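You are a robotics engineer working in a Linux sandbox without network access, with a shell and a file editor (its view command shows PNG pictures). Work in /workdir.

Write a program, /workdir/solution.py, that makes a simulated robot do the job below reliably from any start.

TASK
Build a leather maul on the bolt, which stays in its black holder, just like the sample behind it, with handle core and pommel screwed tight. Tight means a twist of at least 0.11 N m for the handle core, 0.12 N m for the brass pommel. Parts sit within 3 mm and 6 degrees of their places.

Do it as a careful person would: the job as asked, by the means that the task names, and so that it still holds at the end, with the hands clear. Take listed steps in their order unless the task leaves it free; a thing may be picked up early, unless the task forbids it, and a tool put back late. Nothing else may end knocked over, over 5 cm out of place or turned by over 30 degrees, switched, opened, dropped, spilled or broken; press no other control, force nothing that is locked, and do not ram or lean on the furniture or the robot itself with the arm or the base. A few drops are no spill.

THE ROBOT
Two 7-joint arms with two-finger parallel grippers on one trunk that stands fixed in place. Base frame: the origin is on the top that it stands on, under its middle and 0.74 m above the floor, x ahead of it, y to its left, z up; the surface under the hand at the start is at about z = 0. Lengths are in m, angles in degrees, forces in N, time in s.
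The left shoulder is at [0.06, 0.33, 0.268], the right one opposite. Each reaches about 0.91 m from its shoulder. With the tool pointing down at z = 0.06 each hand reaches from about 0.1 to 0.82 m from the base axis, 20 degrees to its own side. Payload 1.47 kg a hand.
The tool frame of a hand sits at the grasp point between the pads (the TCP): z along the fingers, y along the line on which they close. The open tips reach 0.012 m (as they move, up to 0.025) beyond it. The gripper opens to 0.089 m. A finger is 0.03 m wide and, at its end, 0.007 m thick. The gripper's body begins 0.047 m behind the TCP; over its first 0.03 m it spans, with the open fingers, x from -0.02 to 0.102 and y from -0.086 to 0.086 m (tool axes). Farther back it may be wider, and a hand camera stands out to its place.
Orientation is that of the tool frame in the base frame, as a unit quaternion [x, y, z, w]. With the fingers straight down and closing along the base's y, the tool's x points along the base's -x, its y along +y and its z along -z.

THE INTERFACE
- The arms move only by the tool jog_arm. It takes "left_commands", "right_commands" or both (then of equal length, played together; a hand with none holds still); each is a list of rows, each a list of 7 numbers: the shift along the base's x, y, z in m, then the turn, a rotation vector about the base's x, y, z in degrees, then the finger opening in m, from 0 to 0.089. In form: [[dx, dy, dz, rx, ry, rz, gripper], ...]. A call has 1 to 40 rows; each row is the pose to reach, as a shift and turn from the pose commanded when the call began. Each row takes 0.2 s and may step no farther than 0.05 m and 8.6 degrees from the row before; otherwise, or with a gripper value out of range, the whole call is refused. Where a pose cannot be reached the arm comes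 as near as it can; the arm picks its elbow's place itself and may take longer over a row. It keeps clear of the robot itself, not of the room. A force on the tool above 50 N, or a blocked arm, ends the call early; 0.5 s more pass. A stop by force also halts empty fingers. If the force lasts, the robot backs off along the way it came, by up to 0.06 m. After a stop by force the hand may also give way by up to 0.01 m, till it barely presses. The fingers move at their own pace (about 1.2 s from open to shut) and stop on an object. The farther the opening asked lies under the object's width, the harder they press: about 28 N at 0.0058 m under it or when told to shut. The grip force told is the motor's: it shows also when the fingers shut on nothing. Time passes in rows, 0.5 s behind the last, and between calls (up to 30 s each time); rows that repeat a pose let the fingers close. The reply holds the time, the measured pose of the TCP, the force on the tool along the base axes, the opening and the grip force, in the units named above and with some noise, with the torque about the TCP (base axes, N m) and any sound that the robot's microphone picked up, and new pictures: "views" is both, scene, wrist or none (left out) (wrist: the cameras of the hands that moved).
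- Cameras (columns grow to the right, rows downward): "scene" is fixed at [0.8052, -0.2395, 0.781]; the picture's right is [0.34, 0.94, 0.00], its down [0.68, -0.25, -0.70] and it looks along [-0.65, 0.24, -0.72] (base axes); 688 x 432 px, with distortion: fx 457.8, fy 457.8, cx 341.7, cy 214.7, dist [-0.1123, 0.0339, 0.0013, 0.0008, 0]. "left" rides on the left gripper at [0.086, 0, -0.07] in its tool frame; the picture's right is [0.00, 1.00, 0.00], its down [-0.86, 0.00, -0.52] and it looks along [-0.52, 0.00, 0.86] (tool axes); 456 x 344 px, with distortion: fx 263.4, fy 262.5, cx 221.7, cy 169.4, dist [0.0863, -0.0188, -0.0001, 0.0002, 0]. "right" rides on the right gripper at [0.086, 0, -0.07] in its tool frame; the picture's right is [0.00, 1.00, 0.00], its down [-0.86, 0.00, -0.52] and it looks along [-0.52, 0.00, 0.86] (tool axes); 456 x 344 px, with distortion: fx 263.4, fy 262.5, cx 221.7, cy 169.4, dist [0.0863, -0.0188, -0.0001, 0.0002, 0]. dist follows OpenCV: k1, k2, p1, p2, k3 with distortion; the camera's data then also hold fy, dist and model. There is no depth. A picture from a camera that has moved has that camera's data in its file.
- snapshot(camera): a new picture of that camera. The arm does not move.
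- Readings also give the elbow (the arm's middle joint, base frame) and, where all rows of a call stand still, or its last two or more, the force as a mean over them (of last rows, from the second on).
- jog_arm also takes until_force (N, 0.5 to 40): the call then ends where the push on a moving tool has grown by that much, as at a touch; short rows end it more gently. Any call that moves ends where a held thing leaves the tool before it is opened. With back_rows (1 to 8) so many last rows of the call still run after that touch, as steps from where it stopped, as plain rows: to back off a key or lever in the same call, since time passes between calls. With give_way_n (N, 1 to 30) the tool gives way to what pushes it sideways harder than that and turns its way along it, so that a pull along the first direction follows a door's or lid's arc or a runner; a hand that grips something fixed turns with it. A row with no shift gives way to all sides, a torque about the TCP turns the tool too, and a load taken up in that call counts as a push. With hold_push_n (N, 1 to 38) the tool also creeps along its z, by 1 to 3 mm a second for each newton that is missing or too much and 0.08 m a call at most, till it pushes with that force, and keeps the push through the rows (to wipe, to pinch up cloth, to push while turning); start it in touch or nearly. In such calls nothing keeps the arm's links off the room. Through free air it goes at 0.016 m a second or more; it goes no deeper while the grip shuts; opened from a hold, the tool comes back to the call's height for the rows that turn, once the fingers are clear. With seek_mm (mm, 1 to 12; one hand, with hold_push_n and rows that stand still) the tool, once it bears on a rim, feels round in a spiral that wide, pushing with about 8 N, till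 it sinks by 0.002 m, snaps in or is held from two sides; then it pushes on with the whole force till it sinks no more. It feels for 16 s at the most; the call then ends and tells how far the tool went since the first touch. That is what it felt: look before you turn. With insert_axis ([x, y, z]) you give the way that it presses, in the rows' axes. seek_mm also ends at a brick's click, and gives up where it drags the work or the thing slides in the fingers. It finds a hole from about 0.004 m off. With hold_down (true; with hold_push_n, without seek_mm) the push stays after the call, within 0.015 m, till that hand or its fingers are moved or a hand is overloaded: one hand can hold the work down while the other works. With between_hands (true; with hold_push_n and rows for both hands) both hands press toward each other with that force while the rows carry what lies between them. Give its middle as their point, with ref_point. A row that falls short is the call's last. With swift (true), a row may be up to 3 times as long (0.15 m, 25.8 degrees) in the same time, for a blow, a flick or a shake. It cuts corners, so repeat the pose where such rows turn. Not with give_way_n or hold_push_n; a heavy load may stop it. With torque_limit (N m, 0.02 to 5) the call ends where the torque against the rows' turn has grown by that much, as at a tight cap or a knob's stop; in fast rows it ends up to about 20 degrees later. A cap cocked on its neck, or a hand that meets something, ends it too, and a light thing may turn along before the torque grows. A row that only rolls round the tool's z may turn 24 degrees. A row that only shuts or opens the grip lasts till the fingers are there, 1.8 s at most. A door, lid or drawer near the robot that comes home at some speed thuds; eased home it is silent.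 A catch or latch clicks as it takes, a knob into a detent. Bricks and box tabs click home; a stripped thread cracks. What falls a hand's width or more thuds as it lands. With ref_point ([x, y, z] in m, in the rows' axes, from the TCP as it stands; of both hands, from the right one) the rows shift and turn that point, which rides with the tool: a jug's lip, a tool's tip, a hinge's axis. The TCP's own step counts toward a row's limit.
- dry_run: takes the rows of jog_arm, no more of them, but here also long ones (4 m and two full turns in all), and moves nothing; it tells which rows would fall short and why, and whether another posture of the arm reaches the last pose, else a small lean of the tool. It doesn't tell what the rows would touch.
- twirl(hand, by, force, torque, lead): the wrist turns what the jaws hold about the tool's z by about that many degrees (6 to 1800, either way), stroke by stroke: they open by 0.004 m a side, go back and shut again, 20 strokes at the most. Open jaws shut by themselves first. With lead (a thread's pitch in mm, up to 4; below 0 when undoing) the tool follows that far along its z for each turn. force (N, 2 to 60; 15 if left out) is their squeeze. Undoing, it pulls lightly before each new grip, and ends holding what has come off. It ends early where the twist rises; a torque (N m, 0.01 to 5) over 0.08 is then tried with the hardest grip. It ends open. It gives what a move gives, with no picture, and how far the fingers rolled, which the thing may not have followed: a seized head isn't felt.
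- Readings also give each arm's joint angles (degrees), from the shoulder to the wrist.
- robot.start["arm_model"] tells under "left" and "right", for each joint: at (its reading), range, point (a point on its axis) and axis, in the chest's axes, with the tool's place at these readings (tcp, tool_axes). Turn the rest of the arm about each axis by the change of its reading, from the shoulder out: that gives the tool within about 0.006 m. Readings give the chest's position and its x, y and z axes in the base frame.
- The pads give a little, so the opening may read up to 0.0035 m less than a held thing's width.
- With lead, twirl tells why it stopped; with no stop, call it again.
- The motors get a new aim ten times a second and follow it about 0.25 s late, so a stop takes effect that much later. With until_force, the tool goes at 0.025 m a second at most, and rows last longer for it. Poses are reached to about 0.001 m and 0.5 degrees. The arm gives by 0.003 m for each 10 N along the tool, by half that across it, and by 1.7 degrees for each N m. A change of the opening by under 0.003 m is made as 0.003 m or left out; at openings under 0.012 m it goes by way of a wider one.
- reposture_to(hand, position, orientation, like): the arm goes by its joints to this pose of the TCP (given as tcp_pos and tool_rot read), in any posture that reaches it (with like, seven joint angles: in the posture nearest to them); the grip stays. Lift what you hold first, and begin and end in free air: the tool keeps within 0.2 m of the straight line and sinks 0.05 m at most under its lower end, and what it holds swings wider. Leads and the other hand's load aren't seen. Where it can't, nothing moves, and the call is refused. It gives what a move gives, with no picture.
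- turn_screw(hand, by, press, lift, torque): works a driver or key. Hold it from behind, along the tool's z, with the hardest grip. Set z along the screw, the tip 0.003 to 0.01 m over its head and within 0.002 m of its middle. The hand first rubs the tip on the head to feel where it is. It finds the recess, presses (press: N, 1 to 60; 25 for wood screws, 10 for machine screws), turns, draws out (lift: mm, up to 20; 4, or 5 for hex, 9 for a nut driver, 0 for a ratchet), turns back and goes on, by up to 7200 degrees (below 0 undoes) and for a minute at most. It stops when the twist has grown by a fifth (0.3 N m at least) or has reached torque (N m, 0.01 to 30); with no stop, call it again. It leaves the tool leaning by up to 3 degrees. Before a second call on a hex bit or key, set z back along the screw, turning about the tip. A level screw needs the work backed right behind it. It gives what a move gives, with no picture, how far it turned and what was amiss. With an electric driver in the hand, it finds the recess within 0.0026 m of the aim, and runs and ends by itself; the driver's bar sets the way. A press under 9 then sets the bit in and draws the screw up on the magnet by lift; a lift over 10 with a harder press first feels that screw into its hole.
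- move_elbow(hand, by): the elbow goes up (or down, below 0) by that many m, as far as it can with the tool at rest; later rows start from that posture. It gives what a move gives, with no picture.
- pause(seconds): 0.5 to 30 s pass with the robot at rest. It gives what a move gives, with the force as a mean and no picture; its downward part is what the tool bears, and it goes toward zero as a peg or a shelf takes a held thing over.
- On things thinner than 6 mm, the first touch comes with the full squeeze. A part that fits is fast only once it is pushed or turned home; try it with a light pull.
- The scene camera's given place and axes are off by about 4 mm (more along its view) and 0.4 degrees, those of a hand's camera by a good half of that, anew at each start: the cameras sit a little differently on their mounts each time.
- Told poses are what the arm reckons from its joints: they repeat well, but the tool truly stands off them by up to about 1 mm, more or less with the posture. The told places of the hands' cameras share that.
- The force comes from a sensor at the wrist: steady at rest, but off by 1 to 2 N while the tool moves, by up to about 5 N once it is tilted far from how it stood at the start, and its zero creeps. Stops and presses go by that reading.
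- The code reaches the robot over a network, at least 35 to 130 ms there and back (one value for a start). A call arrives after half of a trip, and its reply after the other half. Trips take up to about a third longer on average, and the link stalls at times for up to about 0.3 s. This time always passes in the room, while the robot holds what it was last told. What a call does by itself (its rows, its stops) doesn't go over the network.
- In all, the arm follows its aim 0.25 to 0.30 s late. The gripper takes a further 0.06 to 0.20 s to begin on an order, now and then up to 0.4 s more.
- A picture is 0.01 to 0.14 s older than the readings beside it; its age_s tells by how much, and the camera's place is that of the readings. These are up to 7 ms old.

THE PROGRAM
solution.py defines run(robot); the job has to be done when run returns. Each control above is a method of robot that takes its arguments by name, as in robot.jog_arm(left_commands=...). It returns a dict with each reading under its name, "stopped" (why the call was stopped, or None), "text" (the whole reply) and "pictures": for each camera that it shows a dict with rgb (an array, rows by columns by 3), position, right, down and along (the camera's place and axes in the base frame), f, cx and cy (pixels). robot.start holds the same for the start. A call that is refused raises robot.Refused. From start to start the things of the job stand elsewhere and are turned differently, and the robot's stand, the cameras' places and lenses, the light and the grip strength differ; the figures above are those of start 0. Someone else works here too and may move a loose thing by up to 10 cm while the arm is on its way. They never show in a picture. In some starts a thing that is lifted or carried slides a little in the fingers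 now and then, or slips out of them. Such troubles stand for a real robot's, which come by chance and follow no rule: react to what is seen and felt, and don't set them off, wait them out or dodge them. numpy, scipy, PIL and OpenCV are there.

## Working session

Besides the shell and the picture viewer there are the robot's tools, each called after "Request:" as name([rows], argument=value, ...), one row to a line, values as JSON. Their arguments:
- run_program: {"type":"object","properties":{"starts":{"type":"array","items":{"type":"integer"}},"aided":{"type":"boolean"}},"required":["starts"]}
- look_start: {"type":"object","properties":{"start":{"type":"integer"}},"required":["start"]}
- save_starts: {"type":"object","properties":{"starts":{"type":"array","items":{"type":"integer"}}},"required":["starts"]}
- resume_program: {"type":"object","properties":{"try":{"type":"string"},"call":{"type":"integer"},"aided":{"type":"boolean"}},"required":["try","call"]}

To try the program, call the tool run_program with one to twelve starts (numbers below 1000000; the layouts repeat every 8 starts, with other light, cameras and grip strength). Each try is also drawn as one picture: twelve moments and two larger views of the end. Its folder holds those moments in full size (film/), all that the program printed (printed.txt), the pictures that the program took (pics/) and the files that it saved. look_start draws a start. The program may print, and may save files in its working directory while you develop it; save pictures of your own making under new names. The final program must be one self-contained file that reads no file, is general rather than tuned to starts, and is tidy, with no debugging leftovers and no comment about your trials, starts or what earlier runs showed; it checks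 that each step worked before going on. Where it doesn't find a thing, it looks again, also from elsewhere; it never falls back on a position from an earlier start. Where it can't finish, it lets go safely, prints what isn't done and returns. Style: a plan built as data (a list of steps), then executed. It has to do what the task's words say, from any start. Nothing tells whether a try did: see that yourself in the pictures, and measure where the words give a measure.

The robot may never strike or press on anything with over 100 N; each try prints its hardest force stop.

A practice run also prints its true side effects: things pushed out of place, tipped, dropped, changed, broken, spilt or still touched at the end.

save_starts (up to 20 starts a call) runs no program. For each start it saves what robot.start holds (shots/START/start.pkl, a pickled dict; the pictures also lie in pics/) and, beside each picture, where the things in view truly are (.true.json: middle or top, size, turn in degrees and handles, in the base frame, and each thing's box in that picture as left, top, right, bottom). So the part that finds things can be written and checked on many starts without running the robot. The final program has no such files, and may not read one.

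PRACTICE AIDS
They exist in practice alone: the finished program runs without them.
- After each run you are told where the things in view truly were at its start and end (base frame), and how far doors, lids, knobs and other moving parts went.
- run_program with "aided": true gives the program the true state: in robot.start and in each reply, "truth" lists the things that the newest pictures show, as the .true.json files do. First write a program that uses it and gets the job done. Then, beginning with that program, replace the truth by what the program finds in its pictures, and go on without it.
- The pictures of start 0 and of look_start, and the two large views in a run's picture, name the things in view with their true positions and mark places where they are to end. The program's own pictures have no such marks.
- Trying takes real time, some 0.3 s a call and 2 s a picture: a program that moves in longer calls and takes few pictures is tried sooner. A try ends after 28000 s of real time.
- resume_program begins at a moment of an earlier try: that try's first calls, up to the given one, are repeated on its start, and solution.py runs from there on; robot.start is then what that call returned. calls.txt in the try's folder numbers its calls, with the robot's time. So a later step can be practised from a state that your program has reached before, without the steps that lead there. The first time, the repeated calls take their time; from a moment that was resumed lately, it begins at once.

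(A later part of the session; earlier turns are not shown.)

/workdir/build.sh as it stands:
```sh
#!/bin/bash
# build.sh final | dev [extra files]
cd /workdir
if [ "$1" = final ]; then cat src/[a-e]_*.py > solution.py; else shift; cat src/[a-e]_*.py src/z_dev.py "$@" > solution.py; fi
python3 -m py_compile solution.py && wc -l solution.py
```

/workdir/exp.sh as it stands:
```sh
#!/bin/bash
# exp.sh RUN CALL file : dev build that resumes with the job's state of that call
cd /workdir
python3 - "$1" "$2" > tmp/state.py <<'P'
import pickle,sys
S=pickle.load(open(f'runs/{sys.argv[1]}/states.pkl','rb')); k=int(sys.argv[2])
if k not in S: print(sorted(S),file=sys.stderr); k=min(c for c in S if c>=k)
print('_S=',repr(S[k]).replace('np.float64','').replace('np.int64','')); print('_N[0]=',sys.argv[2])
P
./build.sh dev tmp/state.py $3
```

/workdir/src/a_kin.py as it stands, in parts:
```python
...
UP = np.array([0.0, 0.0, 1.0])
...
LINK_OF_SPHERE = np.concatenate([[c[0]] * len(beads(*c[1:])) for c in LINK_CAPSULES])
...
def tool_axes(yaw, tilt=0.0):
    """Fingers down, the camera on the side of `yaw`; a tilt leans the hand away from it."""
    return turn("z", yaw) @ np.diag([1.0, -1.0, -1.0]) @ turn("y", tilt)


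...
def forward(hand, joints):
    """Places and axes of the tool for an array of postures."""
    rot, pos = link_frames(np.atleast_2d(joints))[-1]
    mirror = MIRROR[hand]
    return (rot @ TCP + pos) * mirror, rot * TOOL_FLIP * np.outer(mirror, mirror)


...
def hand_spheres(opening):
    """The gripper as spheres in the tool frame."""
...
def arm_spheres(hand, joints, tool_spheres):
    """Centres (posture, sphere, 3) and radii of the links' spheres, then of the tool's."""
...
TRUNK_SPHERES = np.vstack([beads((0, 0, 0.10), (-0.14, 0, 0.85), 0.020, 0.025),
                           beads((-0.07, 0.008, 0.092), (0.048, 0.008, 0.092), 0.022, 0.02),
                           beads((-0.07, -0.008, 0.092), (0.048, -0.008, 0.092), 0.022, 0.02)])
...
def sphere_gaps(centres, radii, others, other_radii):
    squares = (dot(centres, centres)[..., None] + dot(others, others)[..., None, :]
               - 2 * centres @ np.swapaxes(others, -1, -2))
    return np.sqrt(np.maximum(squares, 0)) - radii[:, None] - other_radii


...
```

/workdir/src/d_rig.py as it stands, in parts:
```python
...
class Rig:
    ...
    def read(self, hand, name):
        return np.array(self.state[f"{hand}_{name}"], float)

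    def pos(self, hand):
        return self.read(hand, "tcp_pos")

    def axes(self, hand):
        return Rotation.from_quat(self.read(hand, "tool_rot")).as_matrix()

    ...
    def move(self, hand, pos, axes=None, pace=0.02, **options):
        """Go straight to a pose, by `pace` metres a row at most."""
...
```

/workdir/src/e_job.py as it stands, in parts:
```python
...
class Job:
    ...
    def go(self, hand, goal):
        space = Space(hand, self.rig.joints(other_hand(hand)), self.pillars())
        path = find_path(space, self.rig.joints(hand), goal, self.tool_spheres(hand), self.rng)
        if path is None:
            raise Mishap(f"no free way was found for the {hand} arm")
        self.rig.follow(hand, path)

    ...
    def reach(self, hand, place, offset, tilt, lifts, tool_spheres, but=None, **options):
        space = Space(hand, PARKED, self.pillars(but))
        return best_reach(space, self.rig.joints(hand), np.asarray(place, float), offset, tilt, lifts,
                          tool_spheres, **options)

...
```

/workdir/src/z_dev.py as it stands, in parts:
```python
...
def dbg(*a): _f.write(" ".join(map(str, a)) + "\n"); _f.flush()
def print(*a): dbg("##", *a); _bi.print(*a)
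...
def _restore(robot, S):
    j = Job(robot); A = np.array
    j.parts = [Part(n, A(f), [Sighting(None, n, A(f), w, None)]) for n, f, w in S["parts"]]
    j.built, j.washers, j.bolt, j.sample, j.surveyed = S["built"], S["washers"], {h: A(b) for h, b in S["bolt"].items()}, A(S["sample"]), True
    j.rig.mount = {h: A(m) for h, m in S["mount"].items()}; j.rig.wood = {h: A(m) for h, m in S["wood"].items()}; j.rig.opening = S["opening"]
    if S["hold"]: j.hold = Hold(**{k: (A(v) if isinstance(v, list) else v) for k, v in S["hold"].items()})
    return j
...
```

```bash
cd /workdir && cat src/b_vis.py src/c_find.py
```

```text
# --------------------------------------------------------------------------------------------
# The parts
# --------------------------------------------------------------------------------------------

@dataclass(frozen=True)
class Shape:
    """A turned part: (radius, height) from its foot up, its bore, and a rod on top."""
    material: str
    profile: tuple
    bore: float = 0.0
    rod: tuple = None

    @property
    def radius(self):
        return max(r for r, _ in self.profile)

    @property
    def height(self):
        return self.profile[-1][1]


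def ring(material, foot, top, height, bore):
    return Shape(material, ((foot / 2, 0.0), (top / 2, height)), bore / 2)


BANDS, BAND = 11, 0.0095
PLATE, SPACER, CORE, POMMEL = "brass plate", "steel spacer", "handle core", "brass pommel"
DISCS = {f"{size} mm rawhide disc": ring("rawhide", size / 1000, (size - 4) / 1000, 0.014, 0.011)
         for size in (58, 54, 50, 46, 42)}
WASHERS = {f"{colour} washer": ring(colour, 0.032, 0.032, BAND, 0.015)
           for colour in ("black", "brown", "red", "tan")}
SHAPES = {
    PLATE: ring("brass", 0.048, 0.048, 0.008, 0.0115),
    SPACER: ring("steel", 0.038, 0.038, 0.008, 0.0115),
    CORE: Shape("brass", ((0.0188, 0.0), (0.016, 0.0145)), rod=(0.007, 0.116)),
    POMMEL: Shape("brass", ((0.017, 0.0), (0.017, 0.0115), (0.013, 0.016), (0.008, 0.0187), (0.002, 0.020))),
    **DISCS, **WASHERS,
}
HEAD = (PLATE, *DISCS, SPACER)
SEAT, BOLT_TOP, BOLT_RADIUS, BOLT_FLAT = 0.022, 0.1185, 0.005, 0.0038
CORE_TOP = 0.126
GRIP_FOOT = SEAT + sum(SHAPES[name].height for name in (*HEAD, CORE))

# Redness, lightness and blueness against the bench (logarithms), and how much they vary.
TINTS = {
    "black": ((-0.09, -0.95, 0.20), (0.05, 0.28, 0.08)),
    "brown": ((0.21, -0.62, 0.02), (0.08, 0.25, 0.09)),
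    "red": ((0.62, -0.68, 0.18), (0.15, 0.25, 0.08)),
    "tan": ((0.10, 0.10, -0.14), (0.05, 0.20, 0.07)),
    "rawhide": ((-0.04, 0.28, 0.05), (0.04, 0.16, 0.06)),
    "steel": ((-0.09, 0.15, 0.21), (0.04, 0.28, 0.06)),
    "brass": ((0.06, 0.05, -0.47), (0.09, 0.35, 0.15)),
}
EDGE_TINTS = {"black": (0.0, -1.45, 0.08), "brown": (0.35, -1.19, -0.16),
              "red": (0.95, -1.38, 0.04), "tan": (0.15, -0.29, -0.24)}


# --------------------------------------------------------------------------------------------
# Seeing
# --------------------------------------------------------------------------------------------

class View:
    """A hand camera's picture. `mount` corrects its told place and axes (camera axes)."""

    def __init__(self, picture, opening, mount, wood=None):
        self.rgb = np.asarray(picture["rgb"], np.float32)
        self.focal = np.array([picture["f"], picture.get("fy", picture["f"])])
        self.centre = np.array([picture["cx"], picture["cy"]])
        self.dist = np.asarray(picture.get("dist", np.zeros(5)), float)
        self.told_pos = np.asarray(picture["position"], float)
        self.told_axes = np.column_stack([picture[k] for k in ("right", "down", "along")])
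        self.remount(np.zeros(6))
        self.free = self.mask_fingers(opening)
        self.remount(mount)
        self.wood = self.bench_colour() if wood is None else wood

    def bench_colour(self):
        colours, seen = self.sample(bench_grid(0.0, 0.005, ((0.05, 0.43), (-0.36, 0.36))))
        return np.median(colours[seen], axis=0)

    def tint(self, colours):
        ratio = np.log(np.maximum(colours, 4.0) / self.wood)
        return ratio - ratio[..., 1:2] * [1, 0, 1]

    def brass(self, points):
        """How much like brass the points look, from 0 to 1."""
        colours, seen = self.sample(points)
        tint = self.tint(colours)
        return (np.clip((-tint[..., 2] - 0.18) / 0.2, 0, 1) * np.clip((0.4 - tint[..., 0]) / 0.15, 0, 1)
                * (tint[..., 1] > -1.2) * seen)

    def remount(self, mount):
        self.pos = self.told_pos + self.told_axes @ mount[:3]
        self.axes = self.told_axes @ Rotation.from_rotvec(mount[3:]).as_matrix()

    def mask_fingers(self, opening):
        axes = self.axes @ CAMERA_AXES.T
        tcp = self.pos - axes @ CAMERA_PLACE
        tip, pad = tip_reach(opening), opening / 2
        free = np.ones(self.rgb.shape[:2], np.uint8)
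        for side in (-1, 1):
            corners = np.array([(x, side * y, z) for x in (-0.017, 0.017) for y, z in (
                (pad - 0.002, tip + 0.002), (pad + 0.010, tip + 0.002),
                (pad - 0.002, -0.045), (pad + 0.030, -0.045))])
            pixels = self.project(tcp + corners @ axes.T)
            cv2.fillConvexPoly(free, cv2.convexHull(np.round(pixels).astype(np.int32)), 0)
        free[[0, 1, -2, -1]] = free[:, [0, 1, -2, -1]] = 0
        return free.astype(np.float32)

    def project(self, points):
        local = (points - self.pos) @ self.axes
        depth = np.maximum(local[..., 2], 1e-4)
        x, y = np.clip(local[..., 0] / depth, -1.6, 1.6), np.clip(local[..., 1] / depth, -1.6, 1.6)
        k1, k2, p1, p2, k3 = self.dist
        rr = x * x + y * y
        gain = 1 + rr * (k1 + rr * (k2 + rr * k3))
        bent = np.stack([x * gain + 2 * p1 * x * y + p2 * (rr + 2 * x * x),
                         y * gain + 2 * p2 * x * y + p1 * (rr + 2 * y * y)], axis=-1)
        return bent * self.focal + self.centre

    def at(self, pixels):
        """Colours at the pixels, and whether they are in sight."""
        grid = pixels.reshape(-1, pixels.shape[-2], 2).astype(np.float32)
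        colours = cv2.remap(self.rgb, grid, None, cv2.INTER_CUBIC, borderMode=cv2.BORDER_REPLICATE)
        seen = cv2.remap(self.free, grid, None, cv2.INTER_NEAREST) > 0.5
        return colours.reshape(pixels.shape[:-1] + (3,)), seen.reshape(pixels.shape[:-1])

    def sample(self, points):
        return self.at(self.project(points))

    def colour(self, points):
        """The median colour over the points, or None if most are hidden."""
        colours, seen = self.sample(points)
        return np.maximum(np.median(colours[seen], axis=0), 1.0) if seen.mean() > 0.25 else None


CAMERA_PLACE = np.array([0.086, 0.0, -0.070])
CAMERA_AXES = np.array([[0.0, -0.8555, -0.5178], [1.0, 0.0, 0.0], [0.0, -0.5178, 0.8555]])
BENCH = ((-0.10, 0.56), (-0.42, 0.43))
GRID = 0.001


def bench_grid(height, step=GRID, area=BENCH):
    x, y = np.meshgrid(np.arange(*area[0], step), np.arange(*area[1], step), indexing="ij")
    return np.stack([x, y, np.full_like(x, height)], axis=-1)


def round_about(count):
    angles = (np.arange(count) + 0.5) * 2 * np.pi / count
    return np.column_stack([np.cos(angles), np.sin(angles), np.zeros(count)])


def circles(foot, radii, height, count=32):
    return foot + height * UP + np.multiply.outer(radii, round_about(count))


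def outline(view, shape, foot):
    """Points on the edges that the shape shows from the camera, and a step outward at each."""
    rim = round_about(48)
    (foot_r, _), (top_r, height) = shape.profile[0], shape.profile[-1]
    if shape.bore:
        wall = rim * height + UP * (foot_r - top_r)
        near = rim[dot(unit(wall), unit(view.pos - foot - rim * foot_r)) > 0.15]
        edges = [(rim, top_r, height), (near, foot_r, 0.0), (rim[::2], shape.bore, height)]
        return (np.vstack([foot + out * r + UP * z for out, r, z in edges]),
                np.vstack([out for out, _, _ in edges]))
    skin = np.vstack([foot + round_about(96) * r + UP * z for r, z in shape.profile])
    sight = unit(foot + UP * height / 2 - view.pos)
    aside = unit(np.cross(sight, UP))
    outward = rim[:, :1] * aside + rim[:, 1:2] * np.cross(aside, sight)
    rays = skin - view.pos
    points = skin[np.argmax(rays / (rays @ sight)[:, None] @ outward.T, axis=0)]
    if shape.rod:
        rod_r, rod_top = shape.rod
        keep = (np.abs((points - foot) @ aside) > rod_r + 0.002) | (rim[:, 1] < 0)
        rod_points, rod_outward = rod_outline(view, foot, rod_r, height + 0.02, rod_top - 0.008)
        return np.vstack([points[keep], rod_points]), np.vstack([outward[keep], rod_outward])
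    return points, outward


def rod_outline(view, foot, radius, low, high, count=16):
    aside = unit(np.cross(foot - view.pos, UP))
    outward = np.repeat([aside, -aside], count, axis=0)
    return foot + np.tile(np.linspace(low, high, count), 2)[:, None] * UP + outward * radius, outward


def edge_offsets(view, points, outward, reach):
    """How far (pixels) the picture's edges lie from the points, along which normals, how clear."""
    pixels = view.project(points)
    along = view.project(points + 1e-4 * np.cross(outward, points - view.pos)) - pixels
    flat = np.abs(outward[:, 2]) < 1e-9
    round_rim = view.project(points + 1e-4 * np.cross(outward, UP)) - pixels
    on_rim = flat & (np.abs(dot(outward, unit(points - view.pos))) > 0.03)
    along = unit(np.where(on_rim[:, None], round_rim, along))
    normals = along[:, ::-1] * [1, -1]
    normals *= np.sign(dot(normals, view.project(points + 1e-4 * outward) - pixels) + 1e-12)[:, None]
    steps = np.arange(-reach - 1, reach + 1.01, 0.25)
    lines = pixels[:, None] + steps[:, None] * normals[:, None]
    colours, seen = view.at(lines + np.multiply.outer([-0.7, 0, 0.7], along)[:, :, None])
    colours = np.sqrt(np.maximum(colours.mean(axis=0), 0) + 10)
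    slope = np.linalg.norm(colours[:, 6:] - colours[:, :-6], axis=2)
    steps = steps[3:-3]
    best = np.argmax((slope * np.exp(-0.5 * (steps / (1.2 * reach)) ** 2))[:, 1:-1], axis=1) + 1
    before, peak, after = (slope[np.arange(len(best)), best + i] for i in (-1, 0, 1))
    curve = np.minimum(before - 2 * peak + after, -1e-6)
    offsets = steps[best] + 0.25 * np.clip(0.5 * (before - after) / curve, -1.5, 1.5)
    return offsets, normals, peak ** 2 / (peak ** 2 + 0.6 ** 2), seen.all(axis=(0, 2))


@dataclass
class Fit:
    foot: np.ndarray
    score: float
    seen: float
    swell: float


def fit_outline(views, edges, foot, reaches=(3, 2, 1.5, 1.5), ways=np.eye(3)[:2]):
    """Shift an outline, edges(view, foot), along `ways` until it lies on the pictures' edges."""
    foot, swell = np.array(foot, float), 0.0
    for reach in reaches:
        rows, offsets, weights, in_sight = [], [], [], []
        for view in views:
            points, outward = edges(view, foot)
            offset, normals, clear, seen = edge_offsets(view, points, outward, reach)
            pixels = view.project(points)
            rows.append(np.column_stack([dot(view.project(points + 1e-4 * way) - pixels, normals) * 10
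                                         for way in (*ways, outward)]))
            offsets.append(offset)
            weights.append(clear * seen)
            in_sight.append(seen)
        rows, offsets, weights, in_sight = map(np.concatenate, (rows, offsets, weights, in_sight))
        damping = np.diag([0.02] * len(ways) + [0.5])
        step = np.zeros(len(ways) + 1)
        for spread in (reach, reach / 2, 0.5, 0.4):
            weighted = rows.T * (weights / (1 + ((offsets - rows @ step) / spread) ** 2))
            step = np.linalg.solve(weighted @ rows + damping, weighted @ offsets)
        foot, swell = foot + step[:-1] @ ways / 1000, step[-1] / 1000
    misfit = offsets - rows[:, :-1] @ step[:-1]
    score = np.sum(weights * np.exp(-0.5 * (misfit / 0.7) ** 2)) / max(in_sight.sum(), 1)
    return Fit(foot, score, in_sight.mean(), swell)


def fit_shape(views, shape, foot, **options):
    return fit_outline(views, lambda view, at: outline(view, shape, at), foot, **options)


def round_things(view, area=BENCH):
    """Places (x, y) on the bench where the picture shows something round, and its radius."""
    grid = bench_grid(0.010, area=area)
    top_view, seen = view.sample(grid)
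    seen &= np.linalg.norm(grid - view.pos, axis=2) < 2.4 * view.pos[2]
    top_view = cv2.GaussianBlur(np.sqrt(np.maximum(top_view, 0) + 10), None, 1.0)
    dx, dy = np.gradient(top_view, axis=(0, 1))
    power = np.sum(dx * dx + dy * dy, axis=2) + 0.15 ** 2
    even = (np.sum(dx * dx - dy * dy, axis=2) / power * seen).astype(np.float32)
    odd = (np.sum(2 * dx * dy, axis=2) / power * seen).astype(np.float32)
    radii = np.array([16, 19, 21, 23, 25, 27])
    x, y = np.mgrid[-31:32, -31:32]
    responses = []
    for radius in radii:
        band = np.exp(-0.5 * (np.hypot(x, y) - radius) ** 2)
        kernel = band / band.sum() * np.exp(2j * np.arctan2(y, x))
        responses.append(cv2.filter2D(even, -1, kernel.real) + cv2.filter2D(odd, -1, kernel.imag))
    best = np.max(responses, axis=0)
    peaks = (best == maximum_filter(best, 21)) & (best > 0.45) & seen
    return zip(grid[peaks][:, :2], radii[np.argmax(responses, axis=0)[peaks]] * GRID)



def brass_things(view, area=BENCH):
    """Places (x, y) on the bench where the picture shows a patch of brass."""
    grid = bench_grid(0.008, 0.002, area)
    near = np.linalg.norm(grid - view.pos, axis=2) < 2.4 * view.pos[2]
    share = cv2.GaussianBlur((view.brass(grid) * near).astype(np.float32), None, 5.0)
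    return grid[(share == maximum_filter(share, 21)) & (share > 0.35)][:, :2]


def tint_misfit(tint, material):
    usual, spread = TINTS[material]
    return np.linalg.norm((tint - usual) / spread)


def tint_on_bench(view, foot):
    """The tint of what lies at `foot`; None where the bench doesn't show round it."""
    top = view.colour(circles(foot, [0.0095, 0.0115, 0.0135], 0.010))
    colours, seen = view.sample(circles(foot, [0.036, 0.044, 0.052], 0.0))
    around = view.tint(colours[seen])
    around = around[np.hypot(around[:, 0], around[:, 2]) < 0.1]
    if top is None or len(around) < max(0.35 * seen.sum(), 12):
        return None
    return view.tint(top) - [0, np.median(around[:, 1]), 0]


@dataclass(eq=False)
class Sighting:
    view: View
    name: str
    foot: np.ndarray
    score: float
    tint: np.ndarray


def bare(view, foot):
    """Whether the picture shows nothing but bench at the place."""
    colours, seen = view.sample(circles(foot, [0.002, 0.006, 0.011], 0.010))
    tint = view.tint(colours.mean(axis=1))
    return seen.all() and np.abs(tint[:, ::2]).max() < 0.035 and np.ptp(tint[:, 1]) < 0.2


def domed(view, foot):
    """Whether brass shows in the middle, as on the pommel, and not the core's steel rod."""
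    return view.brass(circles(foot, [0.002, 0.004], 0.018)).mean() > 0.35


def identify(view, place, names, reaches=(3, 2, 1.5, 1.5)):
    """Which of the named parts lies at the place, if any."""
    tint = tint_on_bench(view, np.append(place, 0.0))
    best, fits = None, {}
    for name in names if tint is not None else ():
        shape = SHAPES[name]
        misfit = tint_misfit(tint, shape.material)
        if misfit > 4.5:
            continue
        if shape.profile not in fits:
            fits[shape.profile] = fit_shape([view], shape, [*place, 0.0], reaches=reaches)
        fit = fits[shape.profile]
        if not shape.bore and domed(view, fit.foot) != (name == POMMEL):
            continue
        score = fit.score - 0.03 * misfit
        if fit.seen > 0.6 and fit.score > 0.45 and (best is None or score > best.score):
            best = Sighting(view, name, fit.foot, score, tint)
    return best


def sight_parts(view, area=BENCH):
    """All parts that the picture shows within the area."""
    found = [identify(view, place, (CORE, POMMEL, PLATE), (6, 4, 3, 2, 1.5))
             for place in brass_things(view, area)]
    for place, radius in round_things(view, area):
        names = [name for name, shape in SHAPES.items()
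                 if shape.bore and abs(shape.profile[-1][0] - radius) < 0.0035]
        found.append(identify(view, place, names))
    kept = []
    for sighting in sorted(filter(None, found), key=lambda s: -s.score):
        if all(np.linalg.norm(sighting.foot - other.foot) > 0.025 for other in kept):
            kept.append(sighting)
    return kept


@dataclass(eq=False)
class Part:
    name: str
    foot: np.ndarray
    sightings: list = field(default_factory=list)

    @property
    def shape(self):
        return SHAPES[self.name]

    @property
    def weight(self):
        return sum(s.score for s in self.sightings if s.name == self.name)

    def add(self, sighting):
        self.sightings.append(sighting)
        self.foot = sighting.foot
        self.name = max(SHAPES, key=lambda name: sum(s.score for s in self.sightings if s.name == name))


def merge(sightings):
    """The parts that the sightings add up to."""
    parts = []
    for sighting in sorted(sightings, key=lambda s: -s.score):
        part = next((p for p in parts if np.linalg.norm(p.foot - sighting.foot) < 0.014), None)
        if part is None:
            part = Part(sighting.name, sighting.foot)
            parts.append(part)
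        part.add(sighting)
        part.foot = np.median([s.foot for s in part.sightings], axis=0)
    return parts


def find_holder(views):
    """Where the pictures show the bolt's bright head in the middle of a black boss, or None."""
    area, step = ((0.10, 0.42), (-0.20, 0.20)), 0.002
    grid = bench_grid(SEAT, step, area)
    x, y = np.mgrid[-16:17, -16:17] * step
    head, boss = np.hypot(x, y) < 0.010, np.abs(np.hypot(x, y) - 0.024) < 0.007
    total = np.zeros(grid.shape[:2])
    for view in views:
        colours, seen = view.sample(grid)
        dark = ((view.tint(colours)[..., 1] < -0.45) & seen).astype(np.float32)
        light = seen - dark
        total += cv2.filter2D(dark, -1, boss / boss.sum()) ** 4 * cv2.filter2D(light, -1, head / head.sum())
    total = cv2.GaussianBlur(total, None, 1.5)
    return grid.reshape(-1, 3)[np.argmax(total)] * [1, 1, 0] if total.max() > 0.3 else None


def bolt_outline(view, top):
    shank, outward = rod_outline(view, top, BOLT_RADIUS, -0.060, -0.006)
    rim = round_about(24)
    return np.vstack([shank, top + rim * BOLT_FLAT]), np.vstack([outward, rim])


def find_bolt(views, guess):
    """The middle of the bolt's top."""
    starts = [guess + [x, y, 0] for x in (-0.004, 0, 0.004) for y in (-0.004, 0, 0.004)]
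    fits = [fit_outline(views, bolt_outline, [*start[:2], BOLT_TOP], (5, 3, 2)) for start in starts]
    return fit_outline(views, bolt_outline, max(fits, key=lambda f: f.score).foot, ways=np.eye(3))


def calibrate(marks):
    """The camera's mount that brings marks, each a list of (view, place seen), to agree."""
    seen = [(i, view, view.project(place)) for i, mark in enumerate(marks) for view, place in mark]
    first = np.array([np.mean([place for _, place in mark], axis=0) for mark in marks])
    views = {id(view): view for _, view, _ in seen}.values()
    spread = np.repeat([0.002, np.radians(0.25)], 3)
    play = np.where(first[:, 2:] > 0.05, 0.003, [0.01, 0.01, 0.0003])

    def misfit(x):
        for view in views:
            view.remount(x[:6] * spread)
        places = first + x[6:].reshape(-1, 3) * play
        pixels = np.concatenate([view.project(places[i]) - pixel for i, view, pixel in seen]) / 0.5
        return np.concatenate([x, pixels / (1 + (pixels / 2) ** 2) ** 0.25])

    best = least_squares(misfit, np.zeros(6 + first.size), max_nfev=12).x
    misfit(best)
    return best[:6] * spread


def front_of(view, feet, radius, heights):
    """Points on the side of upright cylinders that faces the camera: (..., height, 3, 3)."""
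    toward = unit((view.pos - feet) * [1, 1, 0])[..., None, None, :]
    aside = np.cross(UP, toward)
    angle = np.radians([-30.0, 0.0, 30.0])[:, None]
    return (feet[..., None, None, :] + np.asarray(heights)[:, None, None] * UP
            + radius * (np.cos(angle) * toward + np.sin(angle) * aside))


def find_maul(view, area):
    """The foot of a finished maul's grip, found by the brass below and above it; or None."""
    length = BANDS * BAND
    brass = [-0.010, -0.0065, -0.003, length + 0.003, length + 0.006, length + 0.009]
    other = [-0.020, -0.017, 0.003, 0.007, length - 0.007, length - 0.003]
    feet = bench_grid(GRIP_FOOT, 0.003, area).reshape(-1, 3)
    share = view.brass(front_of(view, feet, 0.017, brass + other).reshape(-1, 36, 3))
    scores = (np.minimum(share[:, :9].mean(axis=1), share[:, 9:18].mean(axis=1))
              + share[:, :18].mean(axis=1) - share[:, 18:].mean(axis=1)) / 2
    return feet[scores > scores.max() - 0.05].mean(axis=0) if scores.max() > 0.6 else None


def grip_outline(view, foot):
    return rod_outline(view, foot, 0.016, 0.005, BANDS * BAND - 0.005)


def read_grip(view, foot):
    """The washers of a grip, from its foot up."""
    heights = (np.arange(BANDS)[:, None] + np.linspace(0.3, 0.7, 5)) * BAND
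    colours, _ = view.sample(front_of(view, foot, 0.016, heights.ravel()))
    tints = view.tint(colours.reshape(BANDS, -1, 3).mean(axis=1))
    return [min(WASHERS, key=lambda name: np.linalg.norm((tint - EDGE_TINTS[WASHERS[name].material])
                                                         * [1, 0.4, 1])) for tint in tints]
```

```bash
cd /workdir; ls runs; tail -5 solution.py; ls runs/009_start0; tail -30 runs/009_start0/dbg.txt | cut -c1-260
```

```text
002_start1
003_start0
004_start0
005_start5
006_start0
006_start1
006_start2
006_start3
006_start4
006_start6
006_start7
007_start0
008_start0
009_start0
010_start0
    o=robot.jog_arm(right_commands=rows); dbg({k:v for k,v in o.items() if not k.startswith(('left','right','chest')) and k!='text'}); dbg(o['text'][-700:])
    t=_time.time()
    o=robot.dry_run(right_commands=[[0,0,0.003*k,0,0,0,0.044] for k in range(1,9)]); dbg({k:v for k,v in o.items()}, _time.time()-t)
    o=robot.dry_run(right_commands=[[0,0.003*k,0.003*k,0,0,0,0.044] for k in range(1,20)]); dbg({k:v for k,v in o.items()}, _time.time()-t)
    o=robot.dry_run(right_commands=[[0,0,0,0,0,8*k,0.044] for k in range(1,20)]); dbg({k:v for k,v in o.items()}, _time.time()-t)
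calls.txt
dbg.txt
err.pkl
film
film.png
pics
printed.txt
solution.py
states.pkl
views.pkl
404 718.6 jog_a r [150.3 244.9  44.8] [ 80  34   2 101  -1  45   2] F [-0.5  0.7 -0.2] T [-9. -7. -1.] g 24.0 {n: 2, d: [0.0, 0.0, 0.0, 0.0, 0.0, 0.0, 24.0]} 
405 720.1 jog_a r [150.3 244.9  44.8] [ 80  35   2 101  -1  45   2] F [-0.5  0.8 -0.1] T [-11.  -7.   0.] g 44.0 {n: 2, d: [0.0, 0.0, 0.0, 0.0, 0.0, 0.0, 44.0]} 
406 721.2 jog_a r [150.3 245.2  66.9] [ 79  32   2 100  -1  48   2] F [-0.5  0.7  0. ] T [-9. -7.  0.] g 44.0 {n: 2, d: [0.2, 0.1, 21.7, 0.0, 0.0, 0.0, 44.0]} 
407 722.3 repos r [151.  225.7 161.6] [ 78  21   3 101  -1  58   1] F [-0.6  0.2 -0.2] T [-1. -8. -1.] g 44.0 {dq: 3} 
## the fingers did not close on the tan washer; trying again
Traceback (most recent call last):
  File "solution.py", line 1357, in run
    if "_experiment" in globals(): _experiment(robot)
                                   ~~~~~~~~~~~^^^^^^^
  File "solution.py", line 1381, in _experiment
    for name in j.washers: attempt(j,Job.thread,name)
                           ~~~~~~~^^^^^^^^^^^^^^^^^^^
  File "solution.py", line 1264, in attempt
    return action(job, *arguments)
  File "solution.py", line 1338, in g
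    r = f(self, *a, **k)
  File "solution.py", line 1234, in thread
    self.fetch(name)
    ~~~~~~~~~~^^^^^^
  File "solution.py", line 1217, in fetch
    self.take(name)
    ~~~~~~~~~^^^^^^
  File "solution.py", line 1161, in take
    self.close_on(part, reach)
    ~~~~~~~~~~~~~^^^^^^^^^^^^^
  File "solution.py", line 1179, in close_on
    raise Mishap(f"the fingers did not close on the {part.name}")
<run_path>.Mishap: the fingers did not close on the tan washer

end real 876
```

```bash
cd /workdir && ls runs/010_start0; cat runs/010_start0/dbg.txt | cut -c1-1500; tail -5 runs/010_start0/calls.txt | cut -c1-300
```

```text
calls.txt
dbg.txt
err.pkl
film
film.png
pics
printed.txt
solution.py
states.pkl
views.pkl
[{'name': 'largest rawhide disc', 'centre': [0.225, 0.0, 0.037], 'size': [0.058, 0.058, 0.014], 'yaw': 123.0, 'tilt': 0, 'foot_top_z': [0.03, 0.044]}, {'name': 'large rawhide disc', 'centre': [0.225, 0.001, 0.051], 'size': [0.054, 0.054, 0.014], 'yaw': 80.0, 'tilt': 0, 'foot_top_z': [0.044, 0.058]}, {'name': 'middling rawhide disc', 'centre': [0.225, 0.001, 0.065], 'size': [0.05, 0.05, 0.014], 'yaw': 79.0, 'tilt': 0, 'foot_top_z': [0.058, 0.072]}, {'name': 'small rawhide disc', 'centre': [0.225, 0.001, 0.079], 'size': [0.046, 0.046, 0.014], 'yaw': 119.0, 'tilt': 0, 'foot_top_z': [0.072, 0.086]}, {'name': 'smallest rawhide disc', 'centre': [0.225, 0.001, 0.093], 'size': [0.042, 0.042, 0.014], 'yaw': 83.0, 'tilt': 0, 'foot_top_z': [0.086, 0.1]}, {'name': 'steel spacer', 'centre': [0.225, 0.0, 0.104], 'size': [0.038, 0.038, 0.008], 'yaw': 127.0, 'tilt': 0, 'foot_top_z': [0.1, 0.108]}, {'name': 'leather washer', 'centre': [0.101, 0.114, 0.005], 'size': [0.032, 0.032, 0.01], 'yaw': 100.0, 'tilt': 0, 'foot_top_z': [0.0, 0.01]}, {'name': 'leather washer', 'centre':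 [0.356, 0.021, 0.005], 'size': [0.032, 0.032, 0.01], 'yaw': 120.0, 'tilt': 0, 'foot_top_z': [0.0, 0.01]}, {'name': 'leather washer', 'centre': [0.119, 0.179, 0.005], 'size': [0.032, 0.032, 0.01], 'yaw': 95.0, 'tilt': 0, 'foot_top_z': [0.0, 0.01]}, {'name': 'leather washer', 'centre': [0.333, 0.329, 0.005], 'size': [0.032, 0.032, 0.01], 'yaw': 92.0, 'tilt': 0, 'foot_top_z': [0.0, 0.01]}, {'name': 'leather washer', 'centre'
   yaw 168.5 grip 0.0 [('steel spacer', 127.0, [0.225, 0.0, 0.104])]
210 420.0 jog_a l [225.8   0.6 199.5] [  99  -21  -34  139  -13   59 -118] F [-0.5 -1.1 -0.1] T [11. -7. -1.] g 14.1 {n: 2, d: [0.0, 0.0, 0.0, 0.0, 0.0, 0.0, 0.0]} 
   yaw 168.5 grip 28.2 [('steel spacer', 127.0, [0.225, 0.001, 0.104])]
211 422.4 jog_a l [226.    0.  199.8] [ 101  -21  -36  139  -13   60 -133] F [ 0.6 -1.  -0.2] T [  6. -20.  13.] g 14.1 {n: 8, d: [0.0, 0.0, 0.0, 0.0, 0.0, -16.0, 0.0]} 
   yaw 152.7 grip 28.3 [('steel spacer', 122.0, [0.225, 0.001, 0.104])]
212 424.8 jog_a l [225.7   0.2 199.9] [ 103  -22  -38  139  -14   60 -148] F [-0.2 -1.5 -0.1] T [  8. -10.  14.] g 14.1 {n: 8, d: [0.0, 0.0, 0.0, 0.0, 0.0, -16.0, 0.0]} 
   yaw 136.7 grip 27.8 [('steel spacer', 122.0, [0.224, 0.002, 0.104])]
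213 426.3 jog_a l [225.8   0.3 199.9] [ 103  -22  -38  139  -14   60 -148] F [-0.6 -0.8 -0.4] T [11. -9. -1.] g 22.1 {n: 2, d: [0.0, 0.0, 0.0, 0.0, 0.0, 0.0, 22.0]} 
214 441.2 twirl l [225.8   0.4 199.5] [ 123  -31  -54  138  -27   64 -176] F [-0.5 -0.8 -0.5] T [12. -8.  0.] g 22.1 {by: 120, force: 40, torque: 0.16, lead: 1.5} the twist at the wrist rose to the torque asked for
     > fingers rolled: 26.0 | strokes: 2 | stopped: the twist at the wrist rose to the torque asked for
   yaw 98.0 grip 0.0 [('steel spacer', 123.0, [0.225, 0.0, 0.104])]
215 465.7 twirl l [225.7   0.9 199. ] [ 124  -31  -55  138  -28   64 -176] F [-0.4 -0.5 -0.2] T [ 7. -6. -1.] g 22.1 {by: 120, force: 40, torque: 0.2, lead: 1.5} 
     > fingers rolled: 120.0 | strokes: 2
   yaw 98.1 grip 0.0 [('steel spacer', 122.0, [0.225, 0.0, 0.104])]
216 489.4 twirl l [224.9   1.5 198.3] [ 123  -31  -54  139  -28   64 -175] F [-0.4 -0.5 -0.6] T [ 8. -7.  1.] g 22.1 {by: 120, force: 40, torque: 0.3, lead: 1.5} 
     > fingers rolled: 120.0 | strokes: 2
   yaw 98.6 grip 0.1 [('steel spacer', 122.0, [0.225, 0.0, 0.104])]
end real 256
219 441.3 s snapshot
220 465.7 s twirl
221 465.8 s snapshot
222 489.4 s twirl
223 489.5 s snapshot
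```

Request:
resume_program(try="runs/009_start0", call=372)

```text
start 0: the program ran to its end; ended at 637 s after 5 calls; force stops 0; side effects: none; picture: runs/011_start0/film.png
truly, at the start (base frame, m): wide brass plate middle [0.24, -0.314, 0.004], turned 92.0 degrees; largest rawhide disc middle [0.234, -0.114, 0.007], turned 112.0 degrees; large rawhide disc middle [0.138, -0.096, 0.007], turned 60.0 degrees; middling rawhide disc middle [0.106, -0.215, 0.007], turned 57.0 degrees; small rawhide disc middle [0.336, -0.086, 0.007], turned 126.0 degrees; smallest rawhide disc middle [0.208, -0.199, 0.007], turned 72.0 degrees; steel spacer middle [0.351, -0.321, 0.004], turned 129.0 degrees; leather washer middle [0.101, 0.114, 0.005], turned 100.0 degrees; leather washer middle [0.356, 0.021, 0.005], turned 120.0 degrees; leather washer middle [0.119, 0.179, 0.005], turned 95.0 degrees; leather washer middle [0.333, 0.329, 0.005], turned 92.0 degrees; leather washer middle [0.242, 0.103, 0.005], turned 126.0 degrees; leather washer middle [0.15, 0.245, 0.005], turned 68.0 degrees; leather washer middle [0.373, 0.211, 0.005], turned 88.0 degrees; leather washer middle [0.33, 0.275, 0.005], turned 105.0 degrees; leather washer middle [0.253, 0.242, 0.005], turned 110.0 degrees
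truly, at the end (base frame, m): largest rawhide disc middle [0.225, 0.001, 0.037], turned 119.0 degrees; large rawhide disc middle [0.225, 0.001, 0.051], turned 76.0 degrees; middling rawhide disc middle [0.225, 0.001, 0.065], turned 74.0 degrees; small rawhide disc middle [0.225, 0.001, 0.079], turned 114.0 degrees; smallest rawhide disc middle [0.225, 0.001, 0.093], turned 78.0 degrees; steel spacer middle [0.225, 0.0, 0.104], turned 122.0 degrees; leather washer middle [0.101, 0.114, 0.005], turned 100.0 degrees; leather washer middle [0.225, 0.0, 0.134], turned 133.0 degrees; leather washer middle [0.225, 0.0, 0.144], turned 72.0 degrees; leather washer middle [0.333, 0.329, 0.005], turned 92.0 degrees; leather washer middle [0.242, 0.103, 0.005], turned 126.0 degrees; leather washer middle [0.15, 0.245, 0.005], turned 68.0 degrees; leather washer middle [0.225, 0.0, 0.163], turned 87.0 degrees; leather washer middle [0.33, 0.275, 0.005], turned 105.0 degrees; leather washer middle [0.225, 0.0, 0.153], turned 102.0 degrees; leather washer middle [0.138, 0.002, 0.005], turned 123.0 degrees
```

```bash
cd /workdir && cat runs/011_start0/dbg.txt | cut -c1-1800; tail -8 runs/011_start0/calls.txt | cut -c1-300
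```

```text
{'stopped': None, 'text': "right hand would fall short: row 3, 4, 5, 6, 7, 8 (row 3: the arm would meet the robot's body; short by 0.006 m and 0.0 degrees; no clear posture reaches the last pose from here; it does with the tool turned by [3.0, 15.0, 0.0] degrees about the base axes)", 'right hand would fall short': "row 3, 4, 5, 6, 7, 8 (row 3: the arm would meet the robot's body; short by 0.006 m and 0.0 degrees; no clear posture reaches the last pose from here; it does with the tool turned by [3.0, 15.0, 0.0] degrees about the base axes)", 'pictures': {}}
{'stopped': None, 'time_s': 636.5, 'pictures': {}}
t angles: [83.5, 0.4, -113.8, 90.3, 0.5, 89.7, -0.3]
left_elbow: [0.1061, 0.354, 0.561]
right_tcp_pos: [0.1507, 0.245, 0.0453]
right_tool_rot: [0.768, 0.641, 0.0, 0.0]
right_wrist_force: [-0.5, 0.2, 0.2]
right_ft_torque: [-0.02, -0.06, 0.0]
right_finger_gap: 0.044
right_gripper_force: 0.0
right_joint angles: [79.9, 34.5, 1.3, 100.5, -1.0, 44.9, 1.9]
right_elbow: [0.0952, -0.124, 0.4802]
right hand out of reach, approached as far as the arm can: row 3 (row 3: the arm would meet the robot's body; short by 0.006 m and 0.0 degrees)
right joints allow a turn about the tool's z of: [0.0, -10.0]
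chest position: [0.0001, -0.0001, 0.268]
chest axes: [[1.0, 0.0, 0.0], [0.0, 1.0, 0.0], [0.0, 0.0, 1.0]]
{'stopped': None, 'text': 'every row is in reach', 'every row is in reach': '', 'pictures': {}} 0.26901936531066895
{'stopped': None, 'text': "right hand would fall short: row 2, 3, 4, 5, 6, 7, 8, 9, 10, 11, 12, 13, 14, 15, 16, 17, 18, 19 (row 2: the arm would meet the robot's body; short by 0.006 m and 0.0 degrees; no clear posture reaches the last pose from here)", 'right hand would fall short': "row 2, 3, 4, 5, 6, 7, 8, 9, 10, 11, 12, 13, 14, 15, 16, 17, 18, 19 (row 2: the arm would meet the robot's body; short by 0.006 m and 0.0 degrees; no clear posture reaches the last pose from here)", 'pictures': {}} 1.0691289901733398
{'stopped': None, 'text': "right hand would fall short: row 2, 3, 4, 5, 6, 7, 8, 9, 10, 11, 12, 13, 14, 15, 16, 17, 18, 19 (row 2: the arm would meet the robot's body; short by 0.0 m and 3.0 degrees; no clear posture reaches the last pose from here; it does with the tool turned by [9.0, 12.0, 0.0] degrees about the base axes)", 'right hand would fall short': "row 2, 3, 4, 5, 6, 7, 8, 9, 10, 11, 12, 13, 14, 15, 16, 17, 18, 19 (row 2: the arm would meet the robot's body; short by 0.0 m and 3.0 degrees; no clear posture reaches the last pose from here; it does with the tool turned by [9.0, 12.0, 0.0] degrees about the base axes)", 'pictures': {}} 2.552152156829834
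end real 457
370 633.6 s reposture_to
371 633.7 s snapshot
372 635.1 s jog_arm
373 635.2 s dry_run
374 636.5 s jog_arm
375 636.6 s dry_run
376 636.7 s dry_run
377 636.8 s dry_run
```

```bash
cd /workdir && cat dev.py | head -40; cat > tmp/c1.py <<'E'
import numpy as np, sys
exec(open('src/a_kin.py').read())
np.set_printoptions(precision=3,suppress=True,linewidth=200)
R=np.array([79.9, 34.5, 1.3, 100.5, -1.0, 44.9, 1.9]); L=np.array([83.5, 0.4, -113.8, 90.3, 0.5, 89.7, -0.3])
ts=hand_spheres(0.044)
c,r=arm_spheres('right',R[None],ts); c=c[0]
c2,r2=arm_spheres('left',L[None],hand_spheres(0.089)); c2=c2[0]
link=np.concatenate([LINK_OF_SPHERE,np.full(len(ts),7)])
g=sphere_gaps(c,r,c2,r2)
for k in np.argsort(g.ravel())[:12]:
    i,j=np.unravel_index(k,g.shape); print(link[i],c[i],r[i],'|',link[j],c2[j],r2[j],g[i,j])
g=sphere_gaps(c,r,TRUNK_SPHERES[:,:3],TRUNK_SPHERES[:,3])
for k in np.argsort(g.ravel())[:3]:
    i,j=np.unravel_index(k,g.shape); print(link[i],c[i],r[i],'|',TRUNK_SPHERES[j],g[i,j])
print(forward('right',R))
E
python3 tmp/c1.py; grep -n "refus\|EXC\|out of reach\|would meet" runs/*/dbg.txt | cut -c1-300 | head -20
```

```text
import pickle,glob,json,time,sys
for f in ('a_kin','b_vis','c_find'): exec(open(f'src/{f}.py').read())
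np.set_printoptions(precision=3,suppress=True,linewidth=170)
RUN={s:(f'runs/006_start{s}' if s!=5 else 'runs/005_start5') for s in range(8)}
def views(s):
    return [(h,t,View(o['pictures'][h],.089,np.zeros(6))) for h,t,o in pickle.load(open(RUN[s]+'/log.pkl','rb')) if h!='scene']
def truth(s):
    T={}
    for k in (s%8,s%8+8):
      for c in ('scene','left','right'):
        for t in json.load(open(f'shots/{k}/pics/000_{c}.true.json'))['things']: T[tuple(t['centre'][:2])]=t
    return T
def show(v,sc=2): return cv2.resize(v.rgb.astype(np.uint8)[:,:,::-1],None,fx=sc,fy=sc,interpolation=cv2.INTER_CUBIC)
def dots(im,v,P,sc=2,col=(0,0,255)):
    for p in (v.project(np.atleast_2d(P))+.5)*sc-.5: cv2.circle(im,(int(p[0]*8),int(p[1]*8)),4,col,-1,cv2.LINE_AA,3)
7 [0.092 0.256 0.1  ] 0.013 | 1 [0.06  0.33  0.098] 0.047 0.020363336939206597
7 [0.107 0.253 0.214] 0.015 | 1 [0.061 0.33  0.215] 0.05 0.024977665651064615
7 [0.092 0.256 0.1  ] 0.013 | 1 [0.06  0.33  0.128] 0.047 0.02503887811416415
7 [0.092 0.256 0.1  ] 0.013 | 1 [0.06  0.33  0.068] 0.047 0.026515438258690294
7 [0.139 0.247 0.176] 0.038 | 1 [0.06  0.33  0.188] 0.05 0.02687617874063354
7 [0.107 0.253 0.214] 0.015 | 1 [0.062 0.33  0.241] 0.05 0.028761097930503618
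7 [0.107 0.253 0.214] 0.015 | 1 [0.06  0.33  0.188] 0.05 0.02894168068071952
7 [0.128 0.249 0.141] 0.03 | 1 [0.06  0.33  0.128] 0.047 0.02919674529211426
7 [0.128 0.249 0.141] 0.03 | 1 [0.06  0.33  0.158] 0.047 0.029881101151128145
7 [0.105 0.254 0.082] 0.013 | 1 [0.06  0.33  0.068] 0.047 0.029946874092322315
7 [0.105 0.254 0.082] 0.013 | 1 [0.06  0.33  0.098] 0.047 0.03023280438145061
7 [0.139 0.247 0.176] 0.038 | 1 [0.06  0.33  0.158] 0.047 0.03054364535101993
3 [ 0.076 -0.121  0.48 ] 0.052 | [-0.068  0.     0.463  0.02 ] 0.11628411424688477
3 [ 0.076 -0.121  0.48 ] 0.052 | [-0.063  0.     0.439  0.02 ] 0.11664666868101296
4 [0.116 0.005 0.459] 0.043 | [-0.059  0.     0.415  0.02 ] 0.11706364591055564
(array([[0.151, 0.246, 0.046]]), array([[[ 0.177,  0.984, -0.   ],
        [ 0.984, -0.177,  0.002],
        [ 0.002, -0.001, -1.   ]]]))
runs/011_start0/dbg.txt:1:{'stopped': None, 'text': "right hand would fall short: row 3, 4, 5, 6, 7, 8 (row 3: the arm would meet the robot's body; short by 0.006 m and 0.0 degrees; no clear posture reaches the last pose from here; it does with the tool turned by [3.0, 15.0, 0.0] degrees about the b
runs/011_start0/dbg.txt:13:right hand out of reach, approached as far as the arm can: row 3 (row 3: the arm would meet the robot's body; short by 0.006 m and 0.0 degrees)
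runs/011_start0/dbg.txt:18:{'stopped': None, 'text': "right hand would fall short: row 2, 3, 4, 5, 6, 7, 8, 9, 10, 11, 12, 13, 14, 15, 16, 17, 18, 19 (row 2: the arm would meet the robot's body; short by 0.006 m and 0.0 degrees; no clear posture reaches the last pose from here)", 'right hand would f
runs/011_start0/dbg.txt:19:{'stopped': None, 'text': "right hand would fall short: row 2, 3, 4, 5, 6, 7, 8, 9, 10, 11, 12, 13, 14, 15, 16, 17, 18, 19 (row 2: the arm would meet the robot's body; short by 0.0 m and 3.0 degrees; no clear posture reaches the last pose from here; it does with the tool t
```

View /workdir/runs/011_start0/film.png

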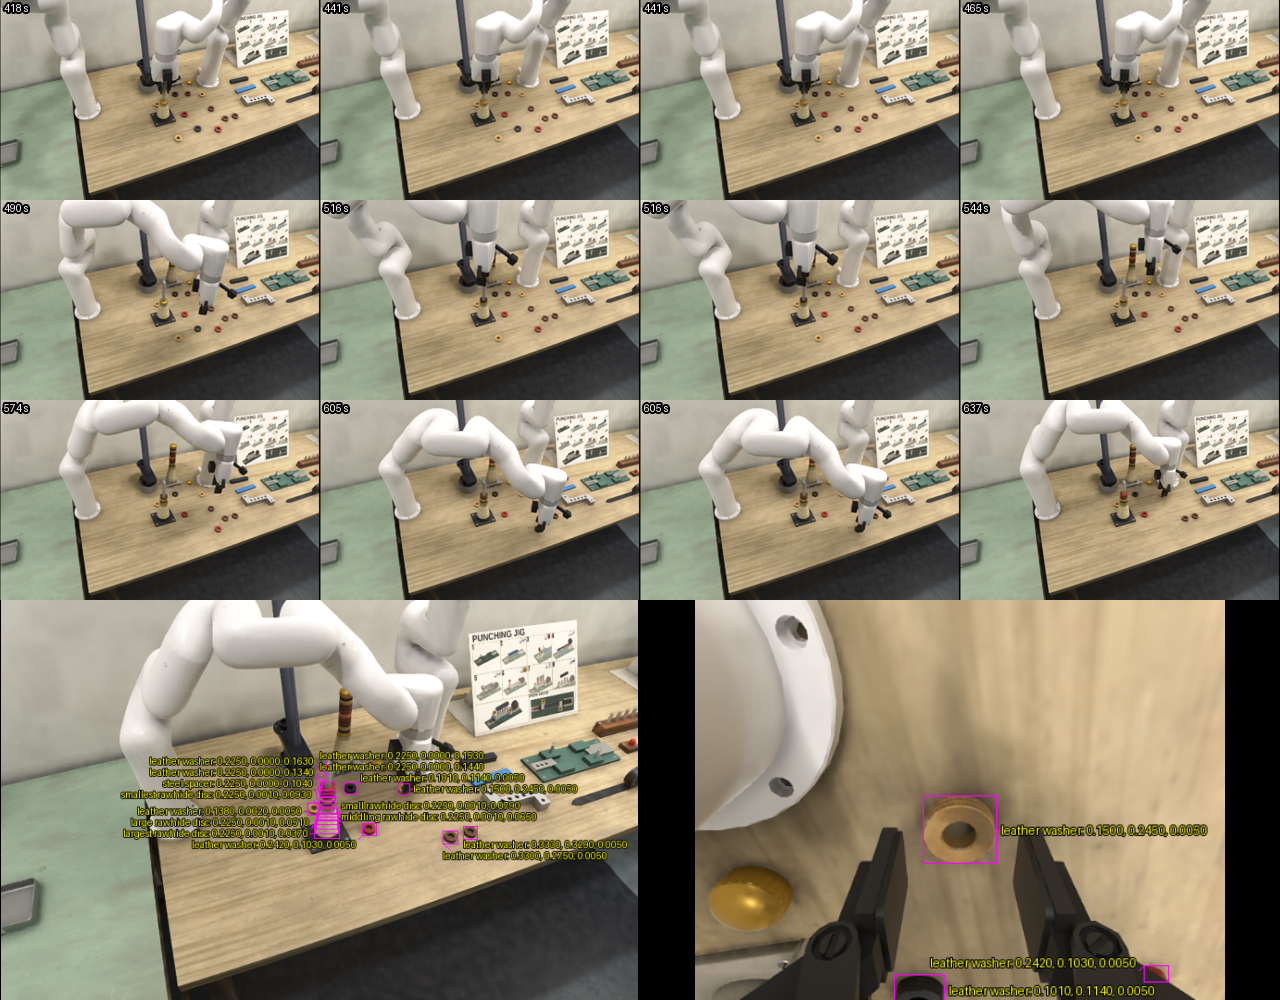

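```bash
cd /workdir && cat > tmp/e2.py <<'E'
import re
def _experiment(robot):
    j=_restore(robot,_S); rig=j.rig; h='right'
    rig.move(h, rig.pos(h)+0.03*UP); rig.move(h, rig.pos(h)+np.array([0.03,-0.03,0.12]))
    out=[]
    def probe(tag,centre,bearing,yaw,tilt,z,opening,rad):
        d=np.array([np.cos(np.radians(bearing)),np.sin(np.radians(bearing)),0])
        ax=tool_axes(yaw,tilt); ts=hand_spheres(opening); c=ts[:,:3]@ax.T
        ds=np.arange(0.30,0.0,-0.001)
        gap=[(np.hypot(*(c+k*d)[:,:2].T)-ts[:,3]-rad).min() for k in ds]
        d0=ds[np.argmax(np.array(gap)<0)]
        ds=d0+0.062-0.002*np.arange(38)
        rv=Rotation.from_matrix(ax@rig.axes(h).T).as_rotvec(degrees=True)
        P=np.array([*centre,z])+ds[:,None]*d-rig.pos(h)
        rows=[[*(P[0]*[1,1,0]),*rv,opening]]+[[*p,*rv,opening] for p in P]
        t=robot.dry_run(right_commands=np.array(rows).tolist())['text']
        m=re.search(r"\(row (\d+): ([^;]*);",t)
        k=int(m.group(1))-2 if m else None
        out.append(dict(tag=tag,centre=centre,bearing=bearing,yaw=yaw,tilt=tilt,z=z,opening=opening,d0=d0,d=None if k is None else ds[max(k,0)],k=k,why=m and m.group(2),text=t))
        dbg(tag,bearing,yaw,tilt,z,opening,'d0 %.0f'%(d0*1e3),'d',None if k is None else '%.0f  extra %.0f'%(ds[max(k,0)]*1e3,(ds[max(k,0)]-d0)*1e3),k,m and m.group(2))
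        _pk.dump(out,open('probe.pkl','wb'))
    for yaw in (-45,0,45,90,135,-90):
        r=j.reach(h,(0.24,0.15,0.32),np.zeros(3),0,(0.,0.),hand_spheres(0.044),yaws=[yaw])
        if r is None: dbg('no',yaw); continue
        j.go(h,r.postures[0])
        for z,tilt,op in ((0.026,0,0.044),(0.026,0,0.07),(0.07,0,0.044),(0.14,0,0.044),(0.026,20,0.044),(0.026,-20,0.044),(0.026,40,0.044)):
            probe('L',(0.06,0.33),-45,yaw,tilt,z,op,0.047)
        for z,tilt in ((0.026,0),(0.08,0),(0.16,0),(0.026,20),(0.026,-20)):
            probe('T',(0.0,0.0),0,yaw,tilt,z,0.044,0.042)
E
./exp.sh 009_start0 332 tmp/e2.py; cut -c1-300 tmp/state.py
```

```text
1395 solution.py
_S= {'parts': [('red washer', [0.24205807185056544, 0.10237618818131124, 0.0], (7.756848946012052)), ('tan washer', [0.1505536107523078, 0.24479596922260918, 0.0], (6.09574629347073)), ('tan washer', [0.13921194021578306, 0.0022131438728496644, 0.0], 8.302699410892098), ('brown washer', [0.334228743
_N[0]= 332[221, 245, 265, 285, 305, 325, 337, 347, 357, 367, 377, 387, 397, 407]
```

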